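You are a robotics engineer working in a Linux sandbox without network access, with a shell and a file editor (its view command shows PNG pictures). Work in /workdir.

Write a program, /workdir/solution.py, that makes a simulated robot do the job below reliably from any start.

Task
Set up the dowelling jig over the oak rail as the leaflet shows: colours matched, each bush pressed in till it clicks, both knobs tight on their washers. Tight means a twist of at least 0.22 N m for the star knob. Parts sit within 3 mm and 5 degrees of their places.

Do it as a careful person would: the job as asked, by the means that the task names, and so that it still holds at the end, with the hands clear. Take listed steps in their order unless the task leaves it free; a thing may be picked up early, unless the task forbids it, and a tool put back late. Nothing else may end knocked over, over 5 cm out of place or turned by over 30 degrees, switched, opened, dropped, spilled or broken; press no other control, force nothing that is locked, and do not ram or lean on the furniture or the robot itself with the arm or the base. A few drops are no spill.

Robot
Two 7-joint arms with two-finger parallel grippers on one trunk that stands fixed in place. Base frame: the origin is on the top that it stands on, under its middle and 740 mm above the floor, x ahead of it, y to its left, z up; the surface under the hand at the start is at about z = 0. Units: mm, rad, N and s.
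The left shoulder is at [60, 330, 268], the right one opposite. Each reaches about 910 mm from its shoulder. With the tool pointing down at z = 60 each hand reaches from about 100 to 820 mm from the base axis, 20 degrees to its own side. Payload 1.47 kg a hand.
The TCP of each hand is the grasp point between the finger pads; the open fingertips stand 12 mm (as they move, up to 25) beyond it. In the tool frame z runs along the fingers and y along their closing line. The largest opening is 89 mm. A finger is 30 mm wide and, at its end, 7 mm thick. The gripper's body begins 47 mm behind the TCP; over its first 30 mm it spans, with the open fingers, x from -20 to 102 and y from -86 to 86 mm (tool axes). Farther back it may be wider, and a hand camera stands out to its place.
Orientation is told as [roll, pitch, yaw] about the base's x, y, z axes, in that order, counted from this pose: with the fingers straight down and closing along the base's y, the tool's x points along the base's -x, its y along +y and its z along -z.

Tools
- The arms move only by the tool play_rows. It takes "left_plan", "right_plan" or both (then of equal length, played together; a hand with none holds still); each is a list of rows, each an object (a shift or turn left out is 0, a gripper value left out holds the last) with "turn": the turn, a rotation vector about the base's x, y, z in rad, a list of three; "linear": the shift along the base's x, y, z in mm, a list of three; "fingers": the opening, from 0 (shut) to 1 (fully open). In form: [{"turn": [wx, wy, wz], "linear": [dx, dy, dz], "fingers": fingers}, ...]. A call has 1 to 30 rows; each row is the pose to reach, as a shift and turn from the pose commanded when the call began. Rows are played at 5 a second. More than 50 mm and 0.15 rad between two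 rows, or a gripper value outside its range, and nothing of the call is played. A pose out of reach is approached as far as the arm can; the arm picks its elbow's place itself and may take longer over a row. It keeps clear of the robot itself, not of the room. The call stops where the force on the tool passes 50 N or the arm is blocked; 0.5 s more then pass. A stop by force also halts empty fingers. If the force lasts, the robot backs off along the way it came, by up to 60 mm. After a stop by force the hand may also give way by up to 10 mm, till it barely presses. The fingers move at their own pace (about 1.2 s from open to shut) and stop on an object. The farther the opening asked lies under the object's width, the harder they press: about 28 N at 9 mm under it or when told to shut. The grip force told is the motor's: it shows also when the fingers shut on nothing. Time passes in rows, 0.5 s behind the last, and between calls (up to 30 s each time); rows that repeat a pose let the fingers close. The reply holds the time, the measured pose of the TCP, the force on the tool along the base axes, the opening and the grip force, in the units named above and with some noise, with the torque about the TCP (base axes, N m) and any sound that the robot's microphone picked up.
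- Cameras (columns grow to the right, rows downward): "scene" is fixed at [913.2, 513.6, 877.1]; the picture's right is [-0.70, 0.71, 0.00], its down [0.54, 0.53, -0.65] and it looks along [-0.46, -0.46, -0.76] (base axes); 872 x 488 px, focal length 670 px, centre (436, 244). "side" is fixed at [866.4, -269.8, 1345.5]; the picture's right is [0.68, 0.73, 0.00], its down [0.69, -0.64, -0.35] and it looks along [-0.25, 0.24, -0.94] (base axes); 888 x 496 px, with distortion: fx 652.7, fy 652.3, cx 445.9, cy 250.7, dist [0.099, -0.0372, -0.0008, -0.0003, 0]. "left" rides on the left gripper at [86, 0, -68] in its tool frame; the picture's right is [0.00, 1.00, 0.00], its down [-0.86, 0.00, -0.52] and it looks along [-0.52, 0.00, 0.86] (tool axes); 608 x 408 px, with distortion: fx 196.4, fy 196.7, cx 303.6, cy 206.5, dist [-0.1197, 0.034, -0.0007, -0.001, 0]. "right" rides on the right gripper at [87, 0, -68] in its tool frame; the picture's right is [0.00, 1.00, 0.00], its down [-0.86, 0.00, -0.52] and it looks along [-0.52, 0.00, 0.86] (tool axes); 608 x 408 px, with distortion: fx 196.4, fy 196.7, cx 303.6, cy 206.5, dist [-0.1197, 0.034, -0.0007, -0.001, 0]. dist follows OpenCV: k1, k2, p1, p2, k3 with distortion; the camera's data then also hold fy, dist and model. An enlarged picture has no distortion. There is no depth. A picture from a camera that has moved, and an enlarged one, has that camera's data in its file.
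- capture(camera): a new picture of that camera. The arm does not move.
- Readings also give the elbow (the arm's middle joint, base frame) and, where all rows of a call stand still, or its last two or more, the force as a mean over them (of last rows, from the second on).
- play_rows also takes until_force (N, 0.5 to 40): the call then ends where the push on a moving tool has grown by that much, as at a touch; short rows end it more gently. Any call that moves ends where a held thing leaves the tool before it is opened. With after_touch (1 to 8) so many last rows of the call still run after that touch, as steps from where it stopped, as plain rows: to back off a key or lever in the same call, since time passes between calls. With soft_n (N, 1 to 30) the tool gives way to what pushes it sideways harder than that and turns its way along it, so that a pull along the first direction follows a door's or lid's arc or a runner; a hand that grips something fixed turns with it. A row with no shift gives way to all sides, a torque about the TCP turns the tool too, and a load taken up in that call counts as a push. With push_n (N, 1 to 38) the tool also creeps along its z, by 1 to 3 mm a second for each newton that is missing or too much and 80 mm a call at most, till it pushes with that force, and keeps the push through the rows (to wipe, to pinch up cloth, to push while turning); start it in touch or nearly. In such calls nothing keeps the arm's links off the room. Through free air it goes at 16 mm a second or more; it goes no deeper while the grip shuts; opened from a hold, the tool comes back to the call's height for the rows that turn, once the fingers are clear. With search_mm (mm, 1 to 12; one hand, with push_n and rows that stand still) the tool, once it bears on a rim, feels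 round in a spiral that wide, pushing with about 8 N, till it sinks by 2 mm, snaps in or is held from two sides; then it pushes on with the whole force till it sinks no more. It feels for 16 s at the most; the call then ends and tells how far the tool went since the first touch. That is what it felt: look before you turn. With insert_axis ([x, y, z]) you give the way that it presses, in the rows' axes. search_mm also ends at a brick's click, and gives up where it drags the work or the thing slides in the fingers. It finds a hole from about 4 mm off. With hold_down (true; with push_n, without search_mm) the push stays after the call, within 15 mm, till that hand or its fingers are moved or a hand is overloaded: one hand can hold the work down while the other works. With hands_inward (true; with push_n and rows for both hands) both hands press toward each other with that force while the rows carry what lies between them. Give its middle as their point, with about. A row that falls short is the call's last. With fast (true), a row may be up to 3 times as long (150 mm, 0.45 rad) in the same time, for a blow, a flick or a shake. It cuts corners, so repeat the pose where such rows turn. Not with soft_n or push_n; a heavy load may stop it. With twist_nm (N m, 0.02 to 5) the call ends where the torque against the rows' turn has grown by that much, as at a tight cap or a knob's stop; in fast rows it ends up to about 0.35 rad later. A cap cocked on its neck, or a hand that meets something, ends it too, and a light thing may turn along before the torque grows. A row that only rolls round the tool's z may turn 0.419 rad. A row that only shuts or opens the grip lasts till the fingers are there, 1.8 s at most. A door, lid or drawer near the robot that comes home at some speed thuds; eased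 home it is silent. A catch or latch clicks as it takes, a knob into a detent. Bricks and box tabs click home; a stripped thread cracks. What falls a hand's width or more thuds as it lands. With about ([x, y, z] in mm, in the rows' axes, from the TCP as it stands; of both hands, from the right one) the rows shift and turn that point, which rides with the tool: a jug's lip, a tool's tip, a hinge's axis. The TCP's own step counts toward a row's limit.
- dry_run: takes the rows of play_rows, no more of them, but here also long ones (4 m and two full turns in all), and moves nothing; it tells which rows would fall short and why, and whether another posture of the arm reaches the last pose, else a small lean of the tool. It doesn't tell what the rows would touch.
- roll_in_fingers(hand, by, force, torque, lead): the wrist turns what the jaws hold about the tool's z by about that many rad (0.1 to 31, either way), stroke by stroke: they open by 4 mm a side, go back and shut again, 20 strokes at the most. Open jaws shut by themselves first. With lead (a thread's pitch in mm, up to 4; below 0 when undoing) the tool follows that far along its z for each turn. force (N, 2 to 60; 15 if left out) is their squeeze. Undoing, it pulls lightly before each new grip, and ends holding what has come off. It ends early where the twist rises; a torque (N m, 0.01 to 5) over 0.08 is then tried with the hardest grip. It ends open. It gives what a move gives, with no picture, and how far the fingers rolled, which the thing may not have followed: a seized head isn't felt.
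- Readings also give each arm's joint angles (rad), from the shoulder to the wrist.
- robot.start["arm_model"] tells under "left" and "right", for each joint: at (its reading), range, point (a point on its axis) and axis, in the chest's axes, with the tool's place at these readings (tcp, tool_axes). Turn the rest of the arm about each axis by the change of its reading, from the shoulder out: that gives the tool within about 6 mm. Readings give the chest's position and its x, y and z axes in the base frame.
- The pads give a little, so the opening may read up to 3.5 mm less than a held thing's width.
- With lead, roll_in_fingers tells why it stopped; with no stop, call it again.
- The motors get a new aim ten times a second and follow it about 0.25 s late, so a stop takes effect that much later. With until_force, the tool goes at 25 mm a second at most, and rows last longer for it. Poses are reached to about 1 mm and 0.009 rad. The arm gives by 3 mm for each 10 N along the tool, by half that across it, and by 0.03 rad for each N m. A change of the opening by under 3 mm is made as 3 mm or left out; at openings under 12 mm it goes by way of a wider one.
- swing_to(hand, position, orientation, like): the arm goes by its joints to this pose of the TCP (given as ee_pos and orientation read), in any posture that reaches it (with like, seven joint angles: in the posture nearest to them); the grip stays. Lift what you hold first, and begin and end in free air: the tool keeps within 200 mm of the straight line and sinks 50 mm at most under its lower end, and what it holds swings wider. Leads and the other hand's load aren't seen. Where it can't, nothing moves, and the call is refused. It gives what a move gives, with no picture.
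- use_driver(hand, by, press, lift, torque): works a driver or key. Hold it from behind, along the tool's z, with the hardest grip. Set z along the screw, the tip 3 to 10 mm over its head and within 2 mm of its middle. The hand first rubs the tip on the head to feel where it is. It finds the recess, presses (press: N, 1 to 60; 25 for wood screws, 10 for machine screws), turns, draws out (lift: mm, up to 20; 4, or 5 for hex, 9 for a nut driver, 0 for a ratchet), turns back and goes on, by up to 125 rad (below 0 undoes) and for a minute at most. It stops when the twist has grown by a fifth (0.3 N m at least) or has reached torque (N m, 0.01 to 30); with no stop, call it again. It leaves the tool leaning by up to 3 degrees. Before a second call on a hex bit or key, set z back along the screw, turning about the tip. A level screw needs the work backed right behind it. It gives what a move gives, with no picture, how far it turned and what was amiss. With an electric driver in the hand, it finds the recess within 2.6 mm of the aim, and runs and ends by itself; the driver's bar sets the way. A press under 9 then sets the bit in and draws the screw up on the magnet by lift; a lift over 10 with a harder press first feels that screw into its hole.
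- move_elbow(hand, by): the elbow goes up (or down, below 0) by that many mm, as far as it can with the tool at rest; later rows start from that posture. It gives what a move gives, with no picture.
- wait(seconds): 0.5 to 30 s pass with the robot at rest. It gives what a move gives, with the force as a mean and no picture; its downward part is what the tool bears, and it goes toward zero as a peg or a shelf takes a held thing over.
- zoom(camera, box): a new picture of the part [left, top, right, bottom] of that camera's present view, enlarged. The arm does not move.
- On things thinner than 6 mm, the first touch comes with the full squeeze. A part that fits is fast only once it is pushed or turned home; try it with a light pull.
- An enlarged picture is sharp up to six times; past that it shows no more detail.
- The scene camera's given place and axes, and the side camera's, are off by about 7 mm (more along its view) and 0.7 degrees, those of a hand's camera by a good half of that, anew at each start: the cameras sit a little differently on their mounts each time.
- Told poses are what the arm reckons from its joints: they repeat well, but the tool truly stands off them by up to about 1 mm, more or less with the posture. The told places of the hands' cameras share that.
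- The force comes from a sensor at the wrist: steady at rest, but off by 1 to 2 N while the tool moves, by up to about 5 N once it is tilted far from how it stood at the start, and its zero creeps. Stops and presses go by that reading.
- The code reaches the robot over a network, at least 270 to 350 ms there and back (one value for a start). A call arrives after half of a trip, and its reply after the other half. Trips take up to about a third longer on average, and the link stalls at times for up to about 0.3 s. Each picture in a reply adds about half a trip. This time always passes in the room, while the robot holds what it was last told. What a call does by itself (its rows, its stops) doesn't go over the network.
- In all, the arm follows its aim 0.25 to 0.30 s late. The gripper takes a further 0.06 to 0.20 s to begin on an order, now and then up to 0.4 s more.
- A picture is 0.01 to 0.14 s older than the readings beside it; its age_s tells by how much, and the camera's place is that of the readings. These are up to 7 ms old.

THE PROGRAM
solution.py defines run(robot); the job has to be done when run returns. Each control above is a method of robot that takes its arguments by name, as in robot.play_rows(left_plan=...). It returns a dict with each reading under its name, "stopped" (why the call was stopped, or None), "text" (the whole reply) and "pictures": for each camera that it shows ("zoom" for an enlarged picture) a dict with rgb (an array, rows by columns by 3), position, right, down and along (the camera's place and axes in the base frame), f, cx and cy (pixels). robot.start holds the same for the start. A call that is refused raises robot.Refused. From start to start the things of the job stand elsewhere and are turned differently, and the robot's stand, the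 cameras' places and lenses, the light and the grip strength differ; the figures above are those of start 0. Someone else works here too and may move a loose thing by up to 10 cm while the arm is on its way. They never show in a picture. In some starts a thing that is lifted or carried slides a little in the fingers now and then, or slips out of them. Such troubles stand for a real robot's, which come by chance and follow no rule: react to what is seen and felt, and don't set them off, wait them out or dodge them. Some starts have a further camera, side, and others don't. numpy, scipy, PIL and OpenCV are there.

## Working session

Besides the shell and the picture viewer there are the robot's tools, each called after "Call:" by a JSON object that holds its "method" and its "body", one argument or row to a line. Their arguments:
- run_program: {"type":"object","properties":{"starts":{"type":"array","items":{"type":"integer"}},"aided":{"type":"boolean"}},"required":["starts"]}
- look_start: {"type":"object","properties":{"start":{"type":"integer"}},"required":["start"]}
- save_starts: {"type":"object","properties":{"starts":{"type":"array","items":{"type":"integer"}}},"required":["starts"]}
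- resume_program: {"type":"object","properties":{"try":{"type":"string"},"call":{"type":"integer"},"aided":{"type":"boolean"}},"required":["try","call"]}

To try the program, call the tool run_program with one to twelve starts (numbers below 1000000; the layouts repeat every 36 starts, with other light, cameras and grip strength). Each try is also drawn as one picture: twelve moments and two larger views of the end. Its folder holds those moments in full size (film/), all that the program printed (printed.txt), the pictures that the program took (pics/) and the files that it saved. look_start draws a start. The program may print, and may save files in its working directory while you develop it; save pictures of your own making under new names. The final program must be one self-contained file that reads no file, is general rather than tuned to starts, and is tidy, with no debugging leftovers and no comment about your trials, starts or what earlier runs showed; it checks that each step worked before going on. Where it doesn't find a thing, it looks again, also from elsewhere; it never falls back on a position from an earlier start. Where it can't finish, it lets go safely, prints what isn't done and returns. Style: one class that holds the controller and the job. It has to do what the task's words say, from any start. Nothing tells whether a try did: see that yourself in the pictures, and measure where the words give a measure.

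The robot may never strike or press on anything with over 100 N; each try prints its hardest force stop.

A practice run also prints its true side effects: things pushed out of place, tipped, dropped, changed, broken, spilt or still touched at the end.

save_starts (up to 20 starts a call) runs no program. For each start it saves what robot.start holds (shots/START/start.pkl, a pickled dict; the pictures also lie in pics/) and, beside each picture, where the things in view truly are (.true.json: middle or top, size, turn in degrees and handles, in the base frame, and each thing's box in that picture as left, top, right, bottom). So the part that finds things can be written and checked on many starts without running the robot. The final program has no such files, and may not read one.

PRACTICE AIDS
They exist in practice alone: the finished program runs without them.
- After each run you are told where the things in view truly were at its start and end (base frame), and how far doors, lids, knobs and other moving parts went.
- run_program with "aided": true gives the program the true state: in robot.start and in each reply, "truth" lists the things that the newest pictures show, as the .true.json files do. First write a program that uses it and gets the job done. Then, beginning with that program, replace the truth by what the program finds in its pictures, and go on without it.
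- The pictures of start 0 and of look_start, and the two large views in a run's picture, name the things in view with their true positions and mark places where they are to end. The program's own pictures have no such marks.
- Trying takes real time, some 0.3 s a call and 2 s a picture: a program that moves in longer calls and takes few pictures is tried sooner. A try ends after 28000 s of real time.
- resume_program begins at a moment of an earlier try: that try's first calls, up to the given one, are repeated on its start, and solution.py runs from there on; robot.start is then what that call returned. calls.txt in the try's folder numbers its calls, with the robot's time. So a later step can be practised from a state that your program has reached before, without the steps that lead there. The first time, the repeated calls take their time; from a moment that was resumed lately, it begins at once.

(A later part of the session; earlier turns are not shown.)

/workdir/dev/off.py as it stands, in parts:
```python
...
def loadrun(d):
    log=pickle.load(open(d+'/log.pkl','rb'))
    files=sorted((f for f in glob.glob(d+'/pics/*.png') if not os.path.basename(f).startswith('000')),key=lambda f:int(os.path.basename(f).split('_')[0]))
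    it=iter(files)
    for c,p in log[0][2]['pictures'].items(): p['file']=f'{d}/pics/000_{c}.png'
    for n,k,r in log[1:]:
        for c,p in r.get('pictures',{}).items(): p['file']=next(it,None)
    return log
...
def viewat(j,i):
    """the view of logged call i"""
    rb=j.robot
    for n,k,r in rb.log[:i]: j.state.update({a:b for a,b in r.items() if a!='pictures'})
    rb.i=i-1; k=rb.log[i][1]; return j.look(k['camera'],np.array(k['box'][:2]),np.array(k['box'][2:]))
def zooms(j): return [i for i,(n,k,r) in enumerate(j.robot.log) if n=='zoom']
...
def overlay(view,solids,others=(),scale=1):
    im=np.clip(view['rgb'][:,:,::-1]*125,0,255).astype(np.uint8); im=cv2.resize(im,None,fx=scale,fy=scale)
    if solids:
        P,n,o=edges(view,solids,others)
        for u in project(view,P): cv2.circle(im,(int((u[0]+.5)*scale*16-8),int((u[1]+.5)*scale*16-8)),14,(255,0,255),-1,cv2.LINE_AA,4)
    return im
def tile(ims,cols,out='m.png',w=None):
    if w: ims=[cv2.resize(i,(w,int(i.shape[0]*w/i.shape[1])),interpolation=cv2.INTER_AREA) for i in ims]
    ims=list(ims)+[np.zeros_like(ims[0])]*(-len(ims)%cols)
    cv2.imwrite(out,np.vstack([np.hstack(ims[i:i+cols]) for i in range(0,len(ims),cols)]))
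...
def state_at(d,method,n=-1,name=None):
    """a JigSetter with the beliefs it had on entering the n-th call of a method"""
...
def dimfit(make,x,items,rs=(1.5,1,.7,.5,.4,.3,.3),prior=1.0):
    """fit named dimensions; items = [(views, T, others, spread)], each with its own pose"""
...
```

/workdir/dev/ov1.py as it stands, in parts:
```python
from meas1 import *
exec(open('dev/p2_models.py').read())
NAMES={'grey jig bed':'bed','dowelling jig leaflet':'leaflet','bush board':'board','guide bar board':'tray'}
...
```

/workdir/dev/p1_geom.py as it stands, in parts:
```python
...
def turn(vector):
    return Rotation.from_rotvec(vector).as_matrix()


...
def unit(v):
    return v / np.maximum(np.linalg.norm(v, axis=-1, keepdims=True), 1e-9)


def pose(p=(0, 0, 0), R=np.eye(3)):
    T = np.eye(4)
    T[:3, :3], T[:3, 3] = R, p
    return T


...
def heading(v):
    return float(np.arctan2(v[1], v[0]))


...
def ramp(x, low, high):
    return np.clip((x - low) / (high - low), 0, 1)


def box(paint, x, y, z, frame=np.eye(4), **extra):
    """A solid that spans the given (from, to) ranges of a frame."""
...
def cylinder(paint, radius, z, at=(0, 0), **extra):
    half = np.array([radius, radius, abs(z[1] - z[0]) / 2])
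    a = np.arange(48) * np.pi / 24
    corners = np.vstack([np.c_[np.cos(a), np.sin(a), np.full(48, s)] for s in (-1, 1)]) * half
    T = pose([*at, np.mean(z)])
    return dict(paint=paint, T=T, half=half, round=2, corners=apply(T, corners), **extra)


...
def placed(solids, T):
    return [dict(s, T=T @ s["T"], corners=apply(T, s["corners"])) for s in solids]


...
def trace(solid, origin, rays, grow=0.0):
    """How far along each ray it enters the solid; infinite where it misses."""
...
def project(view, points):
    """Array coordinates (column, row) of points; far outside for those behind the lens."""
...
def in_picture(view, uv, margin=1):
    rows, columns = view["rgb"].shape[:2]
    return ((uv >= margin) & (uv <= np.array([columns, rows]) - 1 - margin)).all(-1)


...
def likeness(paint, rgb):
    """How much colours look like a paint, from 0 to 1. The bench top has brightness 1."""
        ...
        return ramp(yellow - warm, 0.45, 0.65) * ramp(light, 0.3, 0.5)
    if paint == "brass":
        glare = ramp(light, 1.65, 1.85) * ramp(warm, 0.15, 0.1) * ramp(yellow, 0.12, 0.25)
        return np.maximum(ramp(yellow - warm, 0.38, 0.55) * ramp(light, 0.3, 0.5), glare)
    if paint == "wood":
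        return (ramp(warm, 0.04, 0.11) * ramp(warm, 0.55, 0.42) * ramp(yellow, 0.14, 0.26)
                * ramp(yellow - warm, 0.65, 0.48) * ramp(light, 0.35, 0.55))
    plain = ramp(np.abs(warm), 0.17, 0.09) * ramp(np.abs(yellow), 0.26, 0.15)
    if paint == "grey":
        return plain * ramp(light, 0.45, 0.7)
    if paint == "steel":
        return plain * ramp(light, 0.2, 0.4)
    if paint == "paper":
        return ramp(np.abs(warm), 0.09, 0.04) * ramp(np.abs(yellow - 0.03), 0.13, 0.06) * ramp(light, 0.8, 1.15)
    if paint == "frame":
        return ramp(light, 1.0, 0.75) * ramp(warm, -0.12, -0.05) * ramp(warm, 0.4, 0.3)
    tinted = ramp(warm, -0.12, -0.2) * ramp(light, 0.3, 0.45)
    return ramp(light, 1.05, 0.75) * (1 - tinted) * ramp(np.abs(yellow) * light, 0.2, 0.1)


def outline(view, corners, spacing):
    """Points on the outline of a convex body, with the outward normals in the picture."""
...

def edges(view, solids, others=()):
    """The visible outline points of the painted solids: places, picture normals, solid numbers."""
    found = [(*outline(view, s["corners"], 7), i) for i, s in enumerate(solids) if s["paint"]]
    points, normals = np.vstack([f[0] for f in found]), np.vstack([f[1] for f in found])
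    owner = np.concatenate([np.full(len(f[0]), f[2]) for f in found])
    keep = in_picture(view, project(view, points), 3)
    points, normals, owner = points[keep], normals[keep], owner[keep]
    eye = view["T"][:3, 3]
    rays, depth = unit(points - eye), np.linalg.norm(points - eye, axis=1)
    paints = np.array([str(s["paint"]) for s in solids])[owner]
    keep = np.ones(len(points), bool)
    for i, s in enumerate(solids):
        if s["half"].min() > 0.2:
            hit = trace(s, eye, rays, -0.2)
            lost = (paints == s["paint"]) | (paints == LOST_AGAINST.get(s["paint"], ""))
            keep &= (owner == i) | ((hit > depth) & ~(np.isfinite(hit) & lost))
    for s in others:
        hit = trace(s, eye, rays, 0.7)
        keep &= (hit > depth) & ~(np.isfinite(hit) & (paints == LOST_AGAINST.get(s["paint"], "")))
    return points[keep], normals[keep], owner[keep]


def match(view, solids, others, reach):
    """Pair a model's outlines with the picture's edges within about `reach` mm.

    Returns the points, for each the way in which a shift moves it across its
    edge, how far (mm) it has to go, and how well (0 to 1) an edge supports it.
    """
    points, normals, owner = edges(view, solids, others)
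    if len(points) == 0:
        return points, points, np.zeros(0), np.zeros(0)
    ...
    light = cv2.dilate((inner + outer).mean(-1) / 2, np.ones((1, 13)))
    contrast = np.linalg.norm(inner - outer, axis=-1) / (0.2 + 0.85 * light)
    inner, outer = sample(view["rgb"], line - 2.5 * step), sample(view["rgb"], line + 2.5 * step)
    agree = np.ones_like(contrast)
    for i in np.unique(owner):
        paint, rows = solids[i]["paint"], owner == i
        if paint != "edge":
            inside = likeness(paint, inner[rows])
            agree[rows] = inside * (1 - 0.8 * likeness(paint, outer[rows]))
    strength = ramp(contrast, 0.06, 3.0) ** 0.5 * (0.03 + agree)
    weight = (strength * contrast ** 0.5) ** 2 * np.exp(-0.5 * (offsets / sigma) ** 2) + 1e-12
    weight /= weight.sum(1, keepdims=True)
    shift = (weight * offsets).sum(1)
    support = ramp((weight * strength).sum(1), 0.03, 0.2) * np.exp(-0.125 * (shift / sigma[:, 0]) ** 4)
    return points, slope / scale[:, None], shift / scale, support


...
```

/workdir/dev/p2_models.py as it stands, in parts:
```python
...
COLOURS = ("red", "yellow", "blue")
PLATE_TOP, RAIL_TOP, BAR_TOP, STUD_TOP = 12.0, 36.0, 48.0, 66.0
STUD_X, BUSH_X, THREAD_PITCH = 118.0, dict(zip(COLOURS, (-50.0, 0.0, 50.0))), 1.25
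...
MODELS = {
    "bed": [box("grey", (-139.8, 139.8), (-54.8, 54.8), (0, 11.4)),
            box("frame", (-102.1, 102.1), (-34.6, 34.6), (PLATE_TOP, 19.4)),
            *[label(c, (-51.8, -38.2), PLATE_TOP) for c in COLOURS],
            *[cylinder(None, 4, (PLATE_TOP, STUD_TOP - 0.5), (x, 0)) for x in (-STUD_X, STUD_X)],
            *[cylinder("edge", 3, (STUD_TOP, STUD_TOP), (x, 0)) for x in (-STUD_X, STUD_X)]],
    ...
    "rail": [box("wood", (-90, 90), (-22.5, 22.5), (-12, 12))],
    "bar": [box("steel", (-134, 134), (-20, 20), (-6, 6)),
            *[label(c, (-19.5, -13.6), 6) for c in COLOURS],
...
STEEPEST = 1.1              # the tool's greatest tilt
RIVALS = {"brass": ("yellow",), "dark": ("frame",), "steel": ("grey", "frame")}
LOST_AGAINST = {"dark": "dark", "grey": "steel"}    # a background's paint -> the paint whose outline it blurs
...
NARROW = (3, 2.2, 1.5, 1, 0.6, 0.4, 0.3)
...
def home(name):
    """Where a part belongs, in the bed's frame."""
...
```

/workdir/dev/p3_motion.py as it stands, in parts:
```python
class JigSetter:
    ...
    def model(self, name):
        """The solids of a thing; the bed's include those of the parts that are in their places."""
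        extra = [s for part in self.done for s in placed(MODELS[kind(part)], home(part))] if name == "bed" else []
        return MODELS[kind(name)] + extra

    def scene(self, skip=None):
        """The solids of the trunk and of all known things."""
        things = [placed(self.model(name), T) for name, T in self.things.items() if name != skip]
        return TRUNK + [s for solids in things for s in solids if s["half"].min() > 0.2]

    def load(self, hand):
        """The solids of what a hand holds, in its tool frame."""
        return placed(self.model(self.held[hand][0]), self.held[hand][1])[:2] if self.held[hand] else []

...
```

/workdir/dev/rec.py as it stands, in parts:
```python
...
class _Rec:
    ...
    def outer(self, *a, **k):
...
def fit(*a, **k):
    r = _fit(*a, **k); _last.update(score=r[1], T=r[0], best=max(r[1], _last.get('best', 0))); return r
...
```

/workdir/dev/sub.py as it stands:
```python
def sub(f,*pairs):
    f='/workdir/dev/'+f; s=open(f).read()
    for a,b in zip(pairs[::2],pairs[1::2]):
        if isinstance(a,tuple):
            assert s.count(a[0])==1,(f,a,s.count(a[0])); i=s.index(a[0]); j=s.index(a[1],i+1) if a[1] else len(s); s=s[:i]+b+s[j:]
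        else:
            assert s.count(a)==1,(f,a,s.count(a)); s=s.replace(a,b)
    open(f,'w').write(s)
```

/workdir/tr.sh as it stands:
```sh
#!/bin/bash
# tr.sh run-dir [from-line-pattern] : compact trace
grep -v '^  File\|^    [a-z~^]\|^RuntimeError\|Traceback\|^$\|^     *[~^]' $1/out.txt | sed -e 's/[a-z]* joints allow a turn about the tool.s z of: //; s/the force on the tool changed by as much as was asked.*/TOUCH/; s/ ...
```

```bash
cd /workdir && ./tr.sh runs/014_start15 'PLAN rail' 250 | grep -v 'route\|pick '
```

```text
66 103s PLAN rail left home c3.5 [ 0. 0. 25.1] 13 tilts 16 15 cpu 0.7
70 114s glance rail s0.99 d [ 0.3 -1.2 -0.8] [ 20. -11. -2.] 
72 118s lower -0.0 F [ 0.7 -0.2 0.2]
75 123s held s0.98 [ 0.1 0.3 25.4] d [-0.3 -0.4 0. ] [-3. 7. -3.] o 44.8 Fz -1.0
77 127s held s0.99 [-0.1 0.1 25. ] d [-0.1 -0.2 -0.4] [-3. -9. 0.] o 44.8 Fz -1.8
79 130s glance bed s0.82 d [-0.1 -0.1 0.2] [ 0. -1. 1.] 
82 136s held s0.96 [ 0.5 -0.4 25.3] d [ 0.5 -0.5 0.3] [-6. 5. -1.] o 44.8 Fz -1.9
84 140s . play_rows [277.5 174.3 50.8] F [ 0.3 0.3 -0.4] Tz 0.04 o 44.8 [0.524, -5.76] / stopped in row 3 (left hand): TOUCH
84 140s lower 3.9 F [ 0.3 0.3 -0.4]
84 140s insert left 1.9426164639140566
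90 151s examine rail s0.99 [271.8 172.8 23.7] t1 err[-0.2 -0.2 -0.3] t0 rel [ 0.3 0.4 -0.7]
90 151s install rail 
90 151s PLAN bar left home c2.2 [ 0. 0. 19.4] 13 tilts 0 0 cpu 0.5
93 157s glance bar s0.82 d [ 0.2 -0.8 -1. ] [10. 16. 0.] 
95 162s lower 0.1 F [ 0.4 -0.3 0.5]
98 167s held s0.88 [ 0. -0.1 20.3] d [-0.4 -0.1 0.6] [-3. -4. 1.] o 40.0 Fz -2.9
100 172s held s0.88 [ 0.5 0.3 19.8] d [ 0.4 0.4 -0.5] [-1. 3. -7.] o 40.0 Fz -3.2
102 174s glance bed s0.94 d [ 1. 0.5 -0.4] [-2. 2. -1.] 
105 179s held s0.91 [ 0.6 0.4 19.2] d [ 0.1 0.2 -0.6] [-1. 3. 7.] o 40.0 Fz -3.2
107 184s . play_rows [272.4 173.2 62.2] F [ 0.2 -0.5 -2.9] Tz -0.01 o 40.0 [4.712, -2.793] / stopped in row 9 (left hand): TOUCH
107 184s lower 2.9 F [ 0.2 -0.5 -2.9]
107 184s insert left 0.8776885082524544
113 193s examine bar s0.92 [272.1 172.4 41.9] t2 err[ 0.1 -0.6 -0.1] t0 rel [-0.6 -0.4 -0.2]
113 193s install bar 
113 193s PLAN red left home c2.1 [10. 0. 19.] 13 tilts -15 -15 cpu 2.0
116 200s glance red s0.93 d [ 0.7 0. -0.5] [ -7. -13. -4.] 
118 205s lower -0.3 F [-0.1 -0.2 -0.5]
121 209s held s0.80 [ 8.2 0. 20.1] d [-1.3 0.3 1. ] [ -2. -17. 3.] o 26.0 Fz -0.9
123 212s held s0.87 [ 8.8 0.1 20. ] d [ 0.7 0. -0.1] [-1. 3. 2.] o 26.0 Fz -0.2
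124 212s glance bed s0.91 d [-0.2 -0.4 0. ] [-1. -1. -2.] 
126 216s held s0.96 [ 9.4 0. 19. ] d [ 0.6 -0. -1. ] [-0. 19. 0.] o 26.0 Fz -0.7
127 216s glance bed s0.89 d [ 0.1 -0.1 0.1] [ 1. -0. -1.] 
129 220s . play_rows [221.3 165. 76.2] F [-0.5 0. 0.5] Tz -0.01 o 26.0 [3.84, -3.84] / stopped in row 5 (left hand): TOUCH
129 220s lower 3.1 F [-0.5 0. 0.5]
129 220s insert left 1.1307456920117147
135 231s examine red s0.86 [223.5 162.1 54.7] t3 err[-0.6 -0.1 -0.8] t0 rel [ 0. -0.1 0.5]
139 238s . play_rows [223.6 160.9 85.6] F [ 0.5 -0.4 1.1] Tz 0.0 o 0.0 [6.283, -1.222] / stopped in row 4 (left hand): TOUCH
139 238s lower 7.2 F [ 0.5 -0.4 1.1]
140 240s . play_rows [223.9 160.5 85.4] F [-2.3 1.4 10.7] Tz 0.0 o 0.0 [6.283, -1.222]
141 241s . play_rows [223.9 160.4 85.3] F [-4.1 3.4 16.3] Tz 0.0 o 0.0 [6.283, -1.047]
142 243s . play_rows [224.1 160.2 85.1] F [-6. 5. 21.8] Tz 0.0 o 0.0 [6.283, -1.047]
143 244s . play_rows [224.2 160.1 85. ] F [-6.6 6.2 24.6] Tz 0.0 o 0.0 [6.283, -1.047]
144 246s . play_rows [223.8 160.5 84.2] F [-12.4 7. 31.2] Tz 0.02 o 0.0 [6.283, -1.047] / heard: snap
145 247s . play_rows [223.8 160.4 84.2] F [-12.1 12. 39.5] Tz -0.03 o 0.0 [6.283, -1.047]
147 251s press red 
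151 258s examine red s0.88 [223.8 162.1 53.8] t2 err[-0.2 -0.1 -0.7] t0 rel [ 0.3 -0.1 -0.4]
151 258s install red 
151 258s PLAN yellow left home c2.6 [10. 0. 20.3] 13 tilts -20 -30 cpu 3.5
154 266s glance yellow s0.93 d [0.7 0.1 0.3] [ -5. -13. -18.] 
156 271s lower 0.1 F [ 0.6 -0.2 -1. ]
159 276s held s0.61 [ 8.8 0.1 21.4] d [-1.2 0.1 0.4] [ 1. -73. -3.] o 26.0 Fz -1.2
161 279s held s0.70 [ 9.4 0.3 20.6] d [ 0.6 0.2 -0.8] [-2. 11. 7.] o 26.0 Fz -1.0
162 279s glance bed s0.90 d [ 0.3 -0. -0.2] [1. 2. 0.] 
164 283s held s0.67 [ 8.9 0.3 20.4] d [-0.5 -0. -0.2] [-1. 7. 4.] o 26.0 Fz -1.0
165 283s glance bed s0.87 d [-0.2 0.2 0.2] [-0. 1. -1.] 
167 288s . play_rows [273.7 171.9 77.7] F [0. 0.1 0. ] Tz -0.01 o 26.0 [2.967, -2.967] / stopped in row 5 (left hand): TOUCH
167 288s lower 3.3 F [0. 0.1 0. ]
167 288s insert left 1.3068996721543158
173 297s examine yellow s0.91 [272.9 172.2 54.9] t1 err[-0.1 -0.9 -0.6] t0 rel [ 0. -0.5 0.7]
177 305s . play_rows [272.9 171.9 85.4] F [ 0. -0.2 1. ] Tz -0.01 o 0.0 [2.094, -5.585] / stopped in row 4 (left hand): TOUCH
177 305s lower 6.8 F [ 0. -0.2 1. ]
178 306s . play_rows [273.2 171.6 85.3] F [-4.1 3.2 11.7] Tz -0.01 o 0.0 [2.094, -5.411]
179 308s . play_rows [273.2 171.5 85.2] F [-5. 3.6 14.3] Tz 0.0 o 0.0 [2.094, -5.411]
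180 309s . play_rows [273.3 171.5 85.1] F [-8.5 6.1 22.3] Tz 0.0 o 0.0 [2.094, -5.411]
181 311s . play_rows [273.3 171.6 85.1] F [-8.3 5. 24. ] Tz 0.01 o 0.0 [2.094, -5.411]
182 312s . play_rows [273.1 171.8 84.2] F [-12. 8.6 30.8] Tz 0.0 o 0.0 [2.094, -5.411] / heard: snap
183 314s . play_rows [273.1 171.7 84.2] F [-15.3 10.9 39.1] Tz 0.0 o 0.0 [2.094, -5.411]
185 318s press yellow 
189 324s examine yellow s0.88 [272.8 172.2 53.8] t2 err[-0. -0.9 -0.7] t0 rel [-0. -0.5 -0.4]
189 324s install yellow 
189 324s PLAN blue left home c1.3 [ 0. 0. 19.] 13 tilts 2 -0 cpu 2.9
192 331s glance blue s0.88 d [-0.5 0.1 0.1] [-15. 1. -3.] 
194 335s lower -0.8 F [ 0.2 -1. 0. ]
197 340s held s0.78 [-1.3 0.2 19.6] d [-1.2 0.1 0.9] [ -1. -54. 0.] o 25.6 Fz -0.2
199 343s held s0.85 [-1.7 0.1 19.4] d [-0.3 -0.1 -0.2] [-1. 15. -0.] o 25.6 Fz -0.6
200 343s glance bed s0.90 d [-0.4 -0. -0.2] [1. 0. 0.] 
202 347s held s0.89 [-1.4 -0.1 18.2] d [ 0.3 -0.2 -1.2] [-1. 26. -0.] o 25.6 Fz 0.3
203 347s glance bed s0.88 d [ 0.1 -0.3 0.1] [ 0. 0. -1.] 
205 351s . play_rows [321.7 183.2 80.9] F [-0.2 -0.7 -0.3] Tz -0.01 o 25.2 [6.283, -0.524] / stopped in row 4 (left hand): TOUCH
205 351s lower 10.8 F [-0.2 -0.7 -0.3]
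206 354s . play_rows [320.2 183.6 73. ] F [ 0.2 -0.3 0.9] Tz -0.01 o 25.2 [6.283, -0.524] / the left tool went since the first touch: [-1.3, 0.4, -7.9] / stopped in row 2 (left hand): it sank and bears again, or is held from two sides; the commanded 
206 354s insert left 0.864243164861449
212 365s examine blue s0.91 [320.7 183.1 54.8] t2 err[-0.2 -1.1 -0.7] t0 rel [-0.5 0.8 0.9]
216 372s . play_rows [321.1 182.9 85.3] F [ 0.4 -0.7 1.4] Tz -0.02 o 0.0 [3.316, -4.363] / stopped in row 4 (left hand): TOUCH
216 372s lower 6.8 F [ 0.4 -0.7 1.4]
217 374s . play_rows [321.5 182.7 85.1] F [-3. 1.1 10.3] Tz -0.01 o 0.0 [3.316, -4.363]
218 375s . play_rows [322. 182.4 85.1] F [-5. 3.2 15.6] Tz -0.01 o 0.0 [3.316, -4.363]
219 377s . play_rows [322. 182.4 85. ] F [-5. 5.1 19.9] Tz -0.01 o 0.0 [3.316, -4.363]
220 378s . play_rows [322.1 182.6 84.2] F [-9.4 3.9 26.4] Tz 0.03 o 0.0 [3.316, -4.363] / heard: snap
221 380s . play_rows [322.1 182.5 84.2] F [-9.6 6.6 30.6] Tz 0.02 o 0.0 [3.316, -4.363]
222 381s . play_rows [322.1 182.3 84.1] F [-14.7 6.4 38.7] Tz 0.03 o 0.0 [3.316, -4.363]
224 385s press blue 
228 391s examine blue s0.89 [321.6 182.4 53.9] t2 err[-0.3 -0.8 -0.6] t0 rel [ 0.2 -0.1 -0.1]
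228 391s install blue 
228 391s PLAN washer 1 left home c1.3 [ 0. 0. 21.5] 13 tilts 1 -0 cpu 4.0
231 399s glance washer 1 s0.91 d [ 0.3 -0.1 0.5] [-2. 8. 2.] 
233 404s lower 0.3 F [ 0.5 -0.1 0.5]
236 408s held s0.87 [-0.7 0.1 21.9] d [-0.1 0.5 -0. ] [ -1. -15. 0.] o 25.6 Fz 0.2
238 411s held s0.88 [-1.6 0.5 22. ] d [-0.9 0.4 0.2] [-0. -6. -0.] o 25.6 Fz 0.2
239 411s glance bed s0.88 d [-1.1 -0.1 -0.7] [3. 1. 4.] 
241 414s held s0.89 [-0.8 0.4 21.9] d [ 0.7 -0.1 -0.1] [-0. -0. -0.] o 25.6 Fz 0.3
242 414s glance bed s0.90 d [-2. -0.3 -0.4] [ 1. -1. 1.] 
244 418s . play_rows [384.5 196.5 91. ] F [ 0.1 -0.4 0.7] Tz -0.02 o 25.6 [4.538, -1.745] / stopped in row 2 (left hand): TOUCH
244 418s lower 21.3 F [ 0.1 -0.4 0.7]
245 424s . play_rows [387.2 197.8 73.4] F [ 0. -0.2 1.4] Tz -0.01 o 25.6 [4.538, -1.571] / the left tool went since the first touch: [2.0, 1.6, -17.8] / stopped in row 2 (left hand): it sank and bears again, or is held from two sides; the commanded p
245 424s insert left 1.717660669762978
251 433s examine washer 1 s0.76 [386.8 196.8 50.7] t1 err[-0.2 -0.2 -0.3] t0 rel [2.2 0.1 1. ]
251 433s install washer 1 
251 433s PLAN washer 2 left home c2.6 [10. 0. 22.9] 13 tilts -16 -15 cpu 3.6
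254 441s glance washer 2 s0.91 d [-0.2 -0.9 0.5] [8. 2. 4.] 
256 446s lower -0.6 F [-0.2 -0.2 0.1]
259 450s held s0.98 [ 9.2 0.1 22.7] d [ 0.3 -0.3 -0.1] [-1. 15. 2.] o 24.0 Fz 0.4
261 453s held s0.80 [ 9.3 -0. 22.2] d [ 0.1 -0.1 -0.5] [-1. -1. 1.] o 24.0 Fz -0.2
262 453s glance bed s0.88 d [3.7 0.8 1.2] [-0. -0. -1.] 
264 457s held s0.80 [ 9.2 -0.1 22.3] d [-0.1 -0.1 0.1] [-0. -2. 1.] o 24.0 Fz -0.5
265 457s glance bed s0.85 d [-0.1 -0.2 0. ] [ 2. -0. -1.] 
267 461s . play_rows [156.6 150.3 92.7] F [-0.9 -0.6 -0.4] Tz -0.02 o 24.0 [3.84, -4.189] / stopped in row 3 (left hand): TOUCH
267 461s lower 19.5 F [-0.9 -0.6 -0.4]
268 467s . play_rows [155.3 149.8 76.2] F [0.6 0.2 1.5] Tz -0.01 o 24.0 [3.665, -4.189] / the left tool went since the first touch: [-1.2, -0.1, 0.3] / stopped in row 2 (left hand): it sank and bears again, or is held from two sides; the commanded po
268 467s insert left 0.9806446420474089
274 476s examine washer 2 s0.94 [156.2 147.9 50.8] t2 err[ 0.2 -0.1 -0.2] t0 rel [-1. 0.5 -0.5]
274 476s install washer 2 
274 476s PLAN knob 1 left home c1.1 [ 0. 0. 16.9] 13 tilts -0 -0 cpu 0.4
277 482s glance knob 1 s0.87 d [-0.2 0.4 0.5] [ 4. -1. 2.] 
279 486s lower 0.4 F [ 0.4 -0.6 0. ]
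282 491s held s0.90 [-0.3 0.3 17.5] d [-0.8 -0.2 0.2] [ 1. -17. 20.] o 36.4 Fz -0.3
284 494s held s0.92 [ 0.2 0.1 17.6] d [ 0.4 -0.1 0.1] [ 2. 0. 12.] o 36.4 Fz 0.1
285 494s glance bed s0.88 d [-0.9 0. 0.1] [-3. 1. 2.] 
287 498s held s0.89 [-0.4 0. 17.4] d [-0.6 -0.1 -0.2] [ 1. -1. 5.] o 36.4 Fz -0.2
288 498s glance bed s0.54 d [-0.1 -0.1 -0. ] [-1. 0. 1.] 
290 502s . play_rows [387.9 197.4 100.3] F [ 0.1 -0.6 1.2] Tz -0.01 o 36.4 [0.873, -5.411] / stopped in row 4 (left hand): TOUCH
290 502s lower 8.8 F [ 0.1 -0.6 1.2]
290 502s insert left 6.846000145272612
291 566s . roll_in_fingers [386.7 197.2 97.8] F [ 0.2 -0.2 -0.3] Tz -0.01 o 54.5 fingers rolled: 16.232 / strokes: 6
292 635s . roll_in_fingers [387. 197.4 95.5] F [ 0.2 -0.7 0.1] Tz -0.02 o 54.5 fingers rolled: 15.708 / strokes: 6
293 685s . roll_in_fingers [387.4 197. 93.3] F [0. 0. 0.4] Tz -0.02 o 54.8 fingers rolled: 8.535 / strokes: 5 / stopped: the twist at the wrist rose to the torque asked for
293 685s screw left 
299 694s examine knob 1 s0.79 [387.3 197.1 74.8] t0 err[-0.7 0.1 -1.3] t0 rel [ 0. 0.2 -1.3]
299 694s install knob 1 
299 694s PLAN knob 2 right home c1.9 [ 0. 0. 16.9] 13 tilts -0 -0 cpu 0.4
303 702s glance knob 2 s0.88 d [0.9 0.9 0.8] [-2. -1. 4.] 
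305 707s lower -0.0 F [-0.5 0.4 0.2]
308 711s held s0.94 [-0.9 -0.4 17.4] d [-0.5 -0. 0.3] [ 0. -29. 1.] o 36.4 Fz 0.5
310 714s held s0.81 [-0.7 -0.3 17.4] d [ 0.2 0.1 -0.1] [-2. 2. -4.] o 36.4 Fz 0.7
311 714s glance bed s0.72 d [1.4 2.1 0.5] [3. 1. 2.] 
313 718s held s0.90 [-1. -0.3 17.1] d [-0.3 -0. -0.3] [ 0. -3. 3.] o 36.4 Fz 0.6
314 718s glance bed s0.51 d [ 0.2 -0.1 -0.2] [ 3. -0. -0.] 
316 722s . play_rows [159.2 149.1 105.4] F [ 0.1 -0.2 1.4] Tz 0.01 o 36.4 [2.094, -4.712] / stopped in row 4 (right hand): TOUCH
316 722s lower 13.2 F [ 0.1 -0.2 1.4]
317 728s . play_rows [156.8 147.8 100.5] F [-0.2 0.6 1.2] Tz 0.0 o 36.4 [2.094, -4.712] / the right tool went since the first touch: [-2.3, -1.8, -5.1] / stopped in row 2 (right hand): it sank and bears again, or is held from two sides; the commanded
317 728s insert right 6.2508191591319076
318 798s . roll_in_fingers [155.9 149.4 97.7] F [-0.2 0.1 0.6] Tz 0.01 o 54.5 fingers rolled: 17.453 / strokes: 7
319 872s . roll_in_fingers [156.5 147.6 96. ] F [-0.1 -0.2 0.5] Tz 0.0 o 54.5 fingers rolled: 10.455 / strokes: 6
320 919s . roll_in_fingers [155.9 147.5 95.1] F [0. 0. 0.3] Tz 0.0 o 54.8 fingers rolled: 4.608 / strokes: 4 / stopped: the twist at the wrist rose to the torque asked for
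320 919s screw right 
327 932s examine knob 2 s0.81 [156.8 148.4 76. ] t2 err[ 0.7 0.5 -1.1] t0 rel [-1.6 -0.2 -1.1]
327 932s install knob 2 
327 932s END cpu 44
```

```bash
cd /workdir && ./tr.sh runs/014_start12 'PLAN washer' 250; cat > /tmp/a.py <<'E'
exec(open('/workdir/dev/off.py').read())
log=loadrun('runs/014_start15')
print([k for k in log[144][2] if not k.startswith(('left','right'))], log[144][2].get('heard'), '|', {k:v for k,v in log[293][2].items() if not k.startswith(('left','right','chest','text','truth'))})
print([t for t in log[-1][2]['truth'] if 'knob' in t['name'] or 'red' in t['name']])
ims=[]
for n in (-8,-7,-6,-1):
    sn=[s for s in pickle.load(open('runs/014_start15/snaps.pkl','rb')) if s['method']=='glance' and s['args'][1]=='bed']
    j=state_at('runs/014_start15','glance',n,'bed'); v=viewat(j,j.next_zooms[0])
    T,s=fit(j.model('bed'),j.things['bed'],[v],j.scene('bed'),(3,3,1,.003,.003,.02),NARROW); print(T[:3,3],s)
    ims.append(overlay(v,placed(j.model('bed'),T),v['own']))
tile(ims,2)
E
python3 /tmp/a.py
```

```text
231 389s PLAN washer 1 right home c1.0 [ 0. 0. 21.5] 13 tilts 0 0 cpu 4.2
234 397s glance washer 1 s0.91 d [ 0.4 -0.3 0.4] [ 5. -4. -1.] 
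236 402s lower -0.2 F [ 0.4 -0.6 -0.3]
238 406s . play_rows [ 510.6 -303.3 97.3] F [-0.2 -0.5 -0.3] Tz 0.0 o 0.0 [0.873, -5.236] / stopped in row 8 (right hand): the held thing left the tool; the commanded pose is now the measured one
238 406s !! pick the washer 1 isn't in the fingers
 _inner_run(rec)
 JigSetter(robot).run()
238 406s END cpu 33
['stopped', 'text', 'time_s', 'chest position', 'chest axes', 'heard', 'truth', 'pictures'] snap | {'stopped': 'the twist at the wrist rose to the torque asked for', 'time_s': 684.7, 'fingers rolled': 8.535, 'strokes': 5, 'pictures': {}}
[{'name': 'red drill bush', 'centre': [223.0, 162.0, 49.0], 'size': [26.0, 26.0, 23.0], 'yaw': -44.0, 'tilt': 0, 'foot_top_z': [37.0, 61.0]}, {'name': 'star knob', 'centre': [156.0, 148.0, 69.0], 'size': [42.0, 36.0, 29.0], 'yaw': 61.0, 'tilt': 0, 'foot_top_z': [55.0, 84.0]}, {'name': 'star knob', 'centre': [387.0, 197.0, 68.0], 'size': [42.0, 36.0, 29.0], 'yaw': -174.0, 'tilt': 0, 'foot_top_z': [53.0, 83.0]}]
[271.08 172.08  -0.64] 0.8825233786392703
[269.1  171.75  -1.03] 0.8998400218692746
[272.75 172.51   0.13] 0.8763474240782549
[273.33 174.34   0.59] 0.5140750994295702
```

View /workdir/m.png

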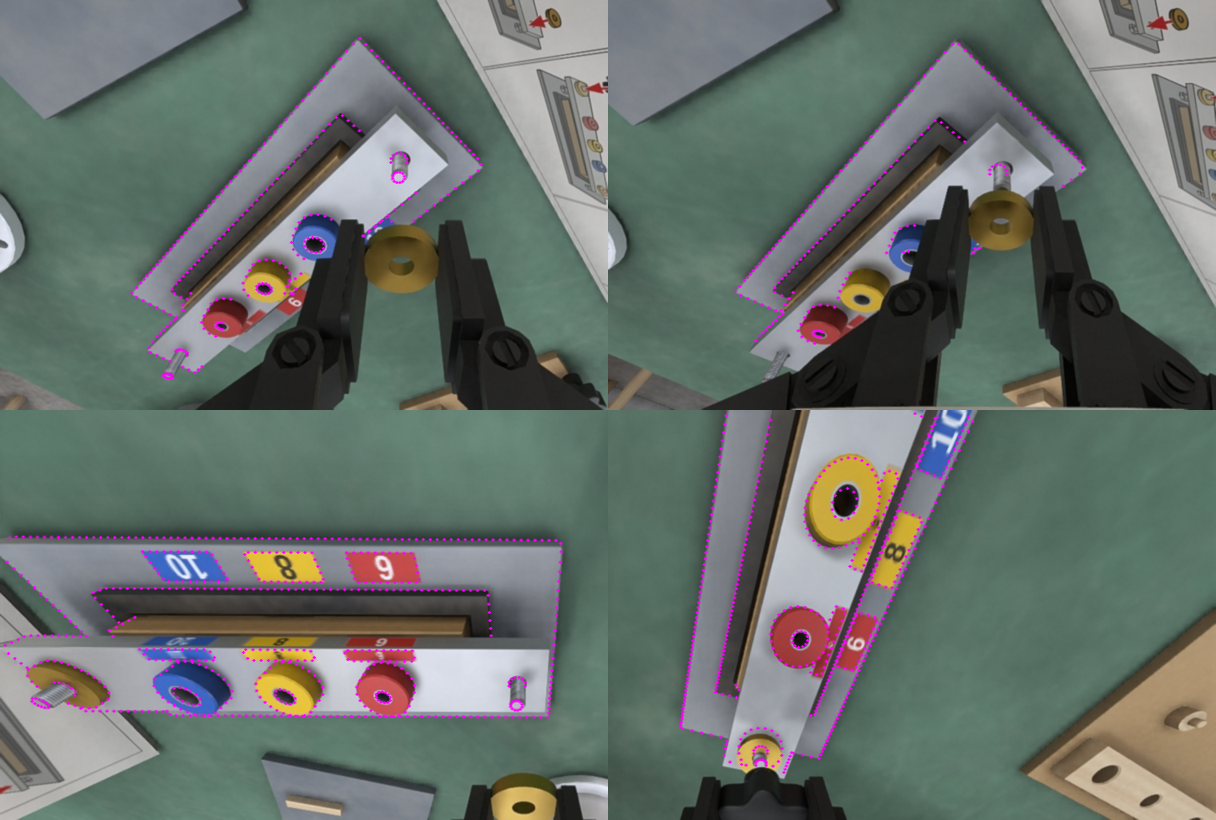

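```bash
cd /workdir && cat > /tmp/a.py <<'E'
exec(open('/workdir/dev/off.py').read())
j=state_at('runs/014_start15','glance',-7,'bed'); v=viewat(j,j.next_zooms[0])
T,s=fit(j.model('bed'),j.things['bed'],[v],j.scene('bed'),(3,3,1,.003,.003,.02),NARROW)
a=overlay(v,placed(j.model('bed'),T),v['own'],2.5)[60:660,600:1300]
print([j.robot.log[i][2]['pictures']['zoom'].get('age_s') for i in j.next_zooms[:1]])
j=state_at('runs/014_start12','glance',-1); v=viewat(j,j.next_zooms[0])
b=overlay(v,placed(MODELS['washer'],j.things['washer 1']),v['own'],1.15)
for i in range(235,239):
    r=j.robot.log[i][2]; print(i,r['time_s'],r['right_ee_pos'],r['right_opening'],r['right_grasp_force'],r['right_force'],r.get('heard'))
print(j.things['washer 1'][:3,3])
cv2.imwrite('m.png',np.hstack([a,np.pad(b,((0,600-len(b)),(0,0),(0,0)))]))
E
python3 /tmp/a.py
```

```text
[0.026]
235 399.9 [511.2, -304.2, 76.2] 40.1 0.1 [0.0, -0.5, 0.1] None
236 402.5 [510.1, -303.5, 40.9] 40.1 0.0 [0.4, -0.6, -0.3] None
237 404.1 [510.1, -303.5, 41.0] 24.9 27.7 [0.2, -0.4, 0.3] None
238 406.3 [510.6, -303.3, 97.3] 0.0 16.5 [-0.2, -0.5, -0.3] None
[ 509.81 -303.02   19.25]
```

View /workdir/m.png

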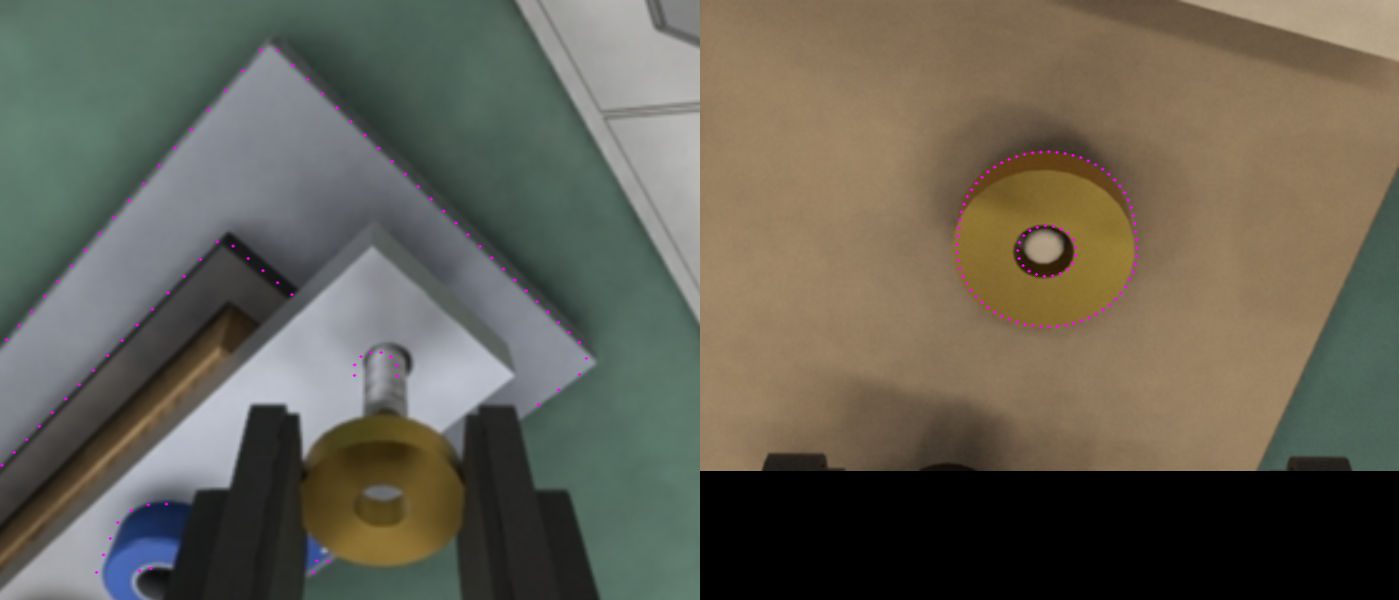

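```bash
cd /workdir && cat > /tmp/e.py <<'E'
exec(open('/workdir/dev/sub.py').read())
sub('p1_geom.py',
("def edges(view","def match("),
'''def edges(view, solids, others=()):
    """The visible outline points of the painted solids: places, picture normals, solid numbers."""
    found = []
    for i, s in enumerate(solids):
        if s["paint"]:
            corners = s["corners"][np.argsort(s["corners"][:, 2])[4:]] if s["paint"] in PLATES else s["corners"]
            found.append((*outline(view, corners, 7), i))
    points, normals = np.vstack([f[0] for f in found]), np.vstack([f[1] for f in found])
    owner = np.concatenate([np.full(len(f[0]), f[2]) for f in found])
    keep = in_picture(view, project(view, points), 3)
    points, normals, owner = points[keep], normals[keep], owner[keep]
    eye = view["T"][:3, 3]
    rays, depth = unit(points - eye), np.linalg.norm(points - eye, axis=1)
    paints = np.array([str(s["paint"]) for s in solids])[owner]
    keep = np.ones(len(points), bool)
    for i, s in enumerate([*solids, *others]):
        if s["half"].min() > 0.2:
            own = i < len(solids)
            hit = trace(s, eye, rays, -0.2 if own else 0.7)
            lost = np.isfinite(hit) & (paints == s["paint"]) & (own or s["paint"] == "dark")
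            if s["paint"] == "plate":
                lost |= (paints == "bright") & np.isfinite(hit) & np.isinf(trace(s, eye, rays, -8))
            keep &= (owner == i) | ((hit > depth) & ~lost)
    return points[keep], normals[keep], owner[keep]


''',
"""            agree[rows] = inside * (1 - 0.8 * likeness(paint, outer[rows]))
""","""            outside = likeness(paint, outer[rows])
            if paint in PLATES:
                outside *= ramp(outer[rows].mean(-1) / (inner[rows].mean(-1) + 0.01), 0.7, 0.9)
            agree[rows] = inside * (1 - 0.8 * outside)
""",
"""    if paint == "grey":
        return plain * ramp(light, 0.45, 0.7)
    if paint == "steel":
""","""    if paint == "plate":
        return plain * ramp(light, 0.45, 0.7)
    if paint in ("steel", "bright"):
""")
sub('p2_models.py',
'box("grey", (-139.8, 139.8), (-54.8, 54.8), (0, 11.4))','box("plate", (-140, 140), (-55, 55), (0, PLATE_TOP))',
'"bar": [box("steel"','"bar": [box("bright"',
("RIVALS =","TRUNK ="),'''PLATES = ("plate", "bright")    # paints of boxes whose sides are too dark to show: their top face is the outline
RIVALS = {"brass": ("yellow",), "dark": ("frame",), "steel": ("plate", "bright", "frame"), "bright": ("plate", "frame")}
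''')
E
python3 /tmp/e.py; cat > /tmp/a.py <<'E'
exec(open('/workdir/dev/off.py').read())
def flat(T): return pose(T[:3,3]*(1,1,0),turn(heading(T[:3,0])*Z))
def bed(x):
    return [box("plate", (-x['L'], x['L']), (-x['W'], x['W']), (0, x['h'])),
            box("frame", (-x['fl'], x['fl']), (-x['fw'], x['fw']), (PLATE_TOP, x['fh'])),
            *[box(c,(BUSH_X[c]-x['ll'],BUSH_X[c]+x['ll']), (x['y0'], x['y1']), (x['h'],x['h'])) for c in COLOURS],
            *[cylinder(None, 4, (PLATE_TOP, x['st'] - 0.5), (s, 0)) for s in (-STUD_X, STUD_X)],
            *[cylinder("edge", x['sr'], (x['st'], x['st']), (s, 0)) for s in (-STUD_X, STUD_X)]]
items=[]
for d in ('runs/014_start15','runs/014_start12','runs/013_start20'):
    if '013' in d: continue
    j=state_at(d,'plan',0); log=j.robot.log
    for i0 in [i for i,(n,k,r) in enumerate(log[:66]) if n=='play_rows' and 'fingers' in str(k)]:
        vs=[viewat(j,i) for i in [i for i in zooms(j) if i>i0][1:6:2]]
        items.append((vs,flat(j.things['bed']),j.scene('bed'),(2,2,.3,.002,.002,.02)))
x,Ts=dimfit(bed,dict(L=140,W=55,h=12,fl=102.1,fw=34.6,fh=19.4,ll=17,y0=-51.8,y1=-38.2,st=66,sr=3),items)
for T in Ts: print(T[:3,3],np.degrees(heading(T[:3,0])).round(2))
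for d in ('runs/014_start15','runs/014_start12'):
  n=sum(s['method']=='glance' and s['args'][1]=='bed' for s in pickle.load(open(d+'/snaps.pkl','rb')))
  for k in range(n):
    j=state_at(d,'glance',k,'bed'); v=viewat(j,j.next_zooms[0]); nm=j.held[v['hand']][0]
    T,s=fit(j.model('bed'),flat(j.things['bed']),[v],j.scene('bed'),(3,3,.6,.002,.002,.02),NARROW); print(nm,v['hand'],T[:3,3].round(1),np.degrees(heading(T[:3,0])).round(2),'%.2f'%s,(T@home(nm))[:2,3].round(1))
E
python3 /tmp/a.py
```

```text
L=139.77(0.03) W=54.76(0.01) h=11.08(0.11) fl=102.39(0.04) fw=34.70(0.03) fh=19.08(0.14) ll=16.90(0.04) y0=-52.01(0.04) y1=-37.98(0.04) st=66.34(0.12) sr=3.05(0.03)
[272.19 173.63   0.34] 12.19
[271.72 172.45   0.42] 12.02
[ 312.93 -134.26   -0.33] 24.05
[ 313.86 -133.76   -0.55] 24.24
rail left [271.8 172.1  -0. ] 12.02 0.81 [271.7 172.1]
bar left [272.5 172.8  -0.3] 12.09 0.89 [272.5 172.8]
red left [272.4 172.3  -0.1] 11.97 0.89 [223.5 162.1]
red left [272.5 172.3   0.3] 11.93 0.88 [223.6 162. ]
yellow left [272.8 172.1  -0.2] 11.88 0.89 [272.9 172.3]
yellow left [272.7 172.4   0.3] 11.86 0.87 [272.7 172.4]
blue left [272.2 172.7  -0.1] 12.03 0.89 [321.1 183. ]
blue left [272.2 172.4   0.1] 12.04 0.90 [321.1 182.8]
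washer 1 left [272.1 172.3  -0. ] 12.06 0.91 [387.6 196.9]
washer 1 left [271.9 172.4   0.2] 12.04 0.93 [387.3 197. ]
washer 2 left [272.9 172.3  -0.1] 12.02 0.86 [157.5 147.8]
washer 2 left [272.8 172.2  -0. ] 11.98 0.85 [157.4 147.6]
knob 1 left [271.8 172.3  -0.4] 12.09 0.84 [387.2 197. ]
knob 1 left [271.7 172.3  -0.4] 12.11 0.52 [387.2 197. ]
knob 2 right [273.2 174.3   0.1] 12.28 0.68 [157.9 149. ]
knob 2 right [273.3 174.2   0. ] 12.28 0.48 [158.1 148.9]
rail right [ 313.  -133.8   -0.5] 24.38 0.80 [ 313.  -133.7]
bar right [ 312.8 -134.1   -0.5] 24.07 0.91 [ 312.8 -134. ]
red right [ 313.3 -133.9   -0.7] 24.06 0.87 [ 267.6 -154.2]
red right [ 313.1 -133.9   -0.8] 24.05 0.85 [ 267.5 -154.2]
yellow right [ 313.3 -134.    -0.8] 24.01 0.89 [ 313.2 -133.9]
yellow right [ 313.3 -133.8   -0.5] 23.99 0.86 [ 313.3 -133.8]
blue right [ 313.2 -134.1   -1.1] 24.03 0.86 [ 358.8 -113.6]
blue right [ 313.1 -134.    -0.8] 24.02 0.87 [ 358.8 -113.6]
```

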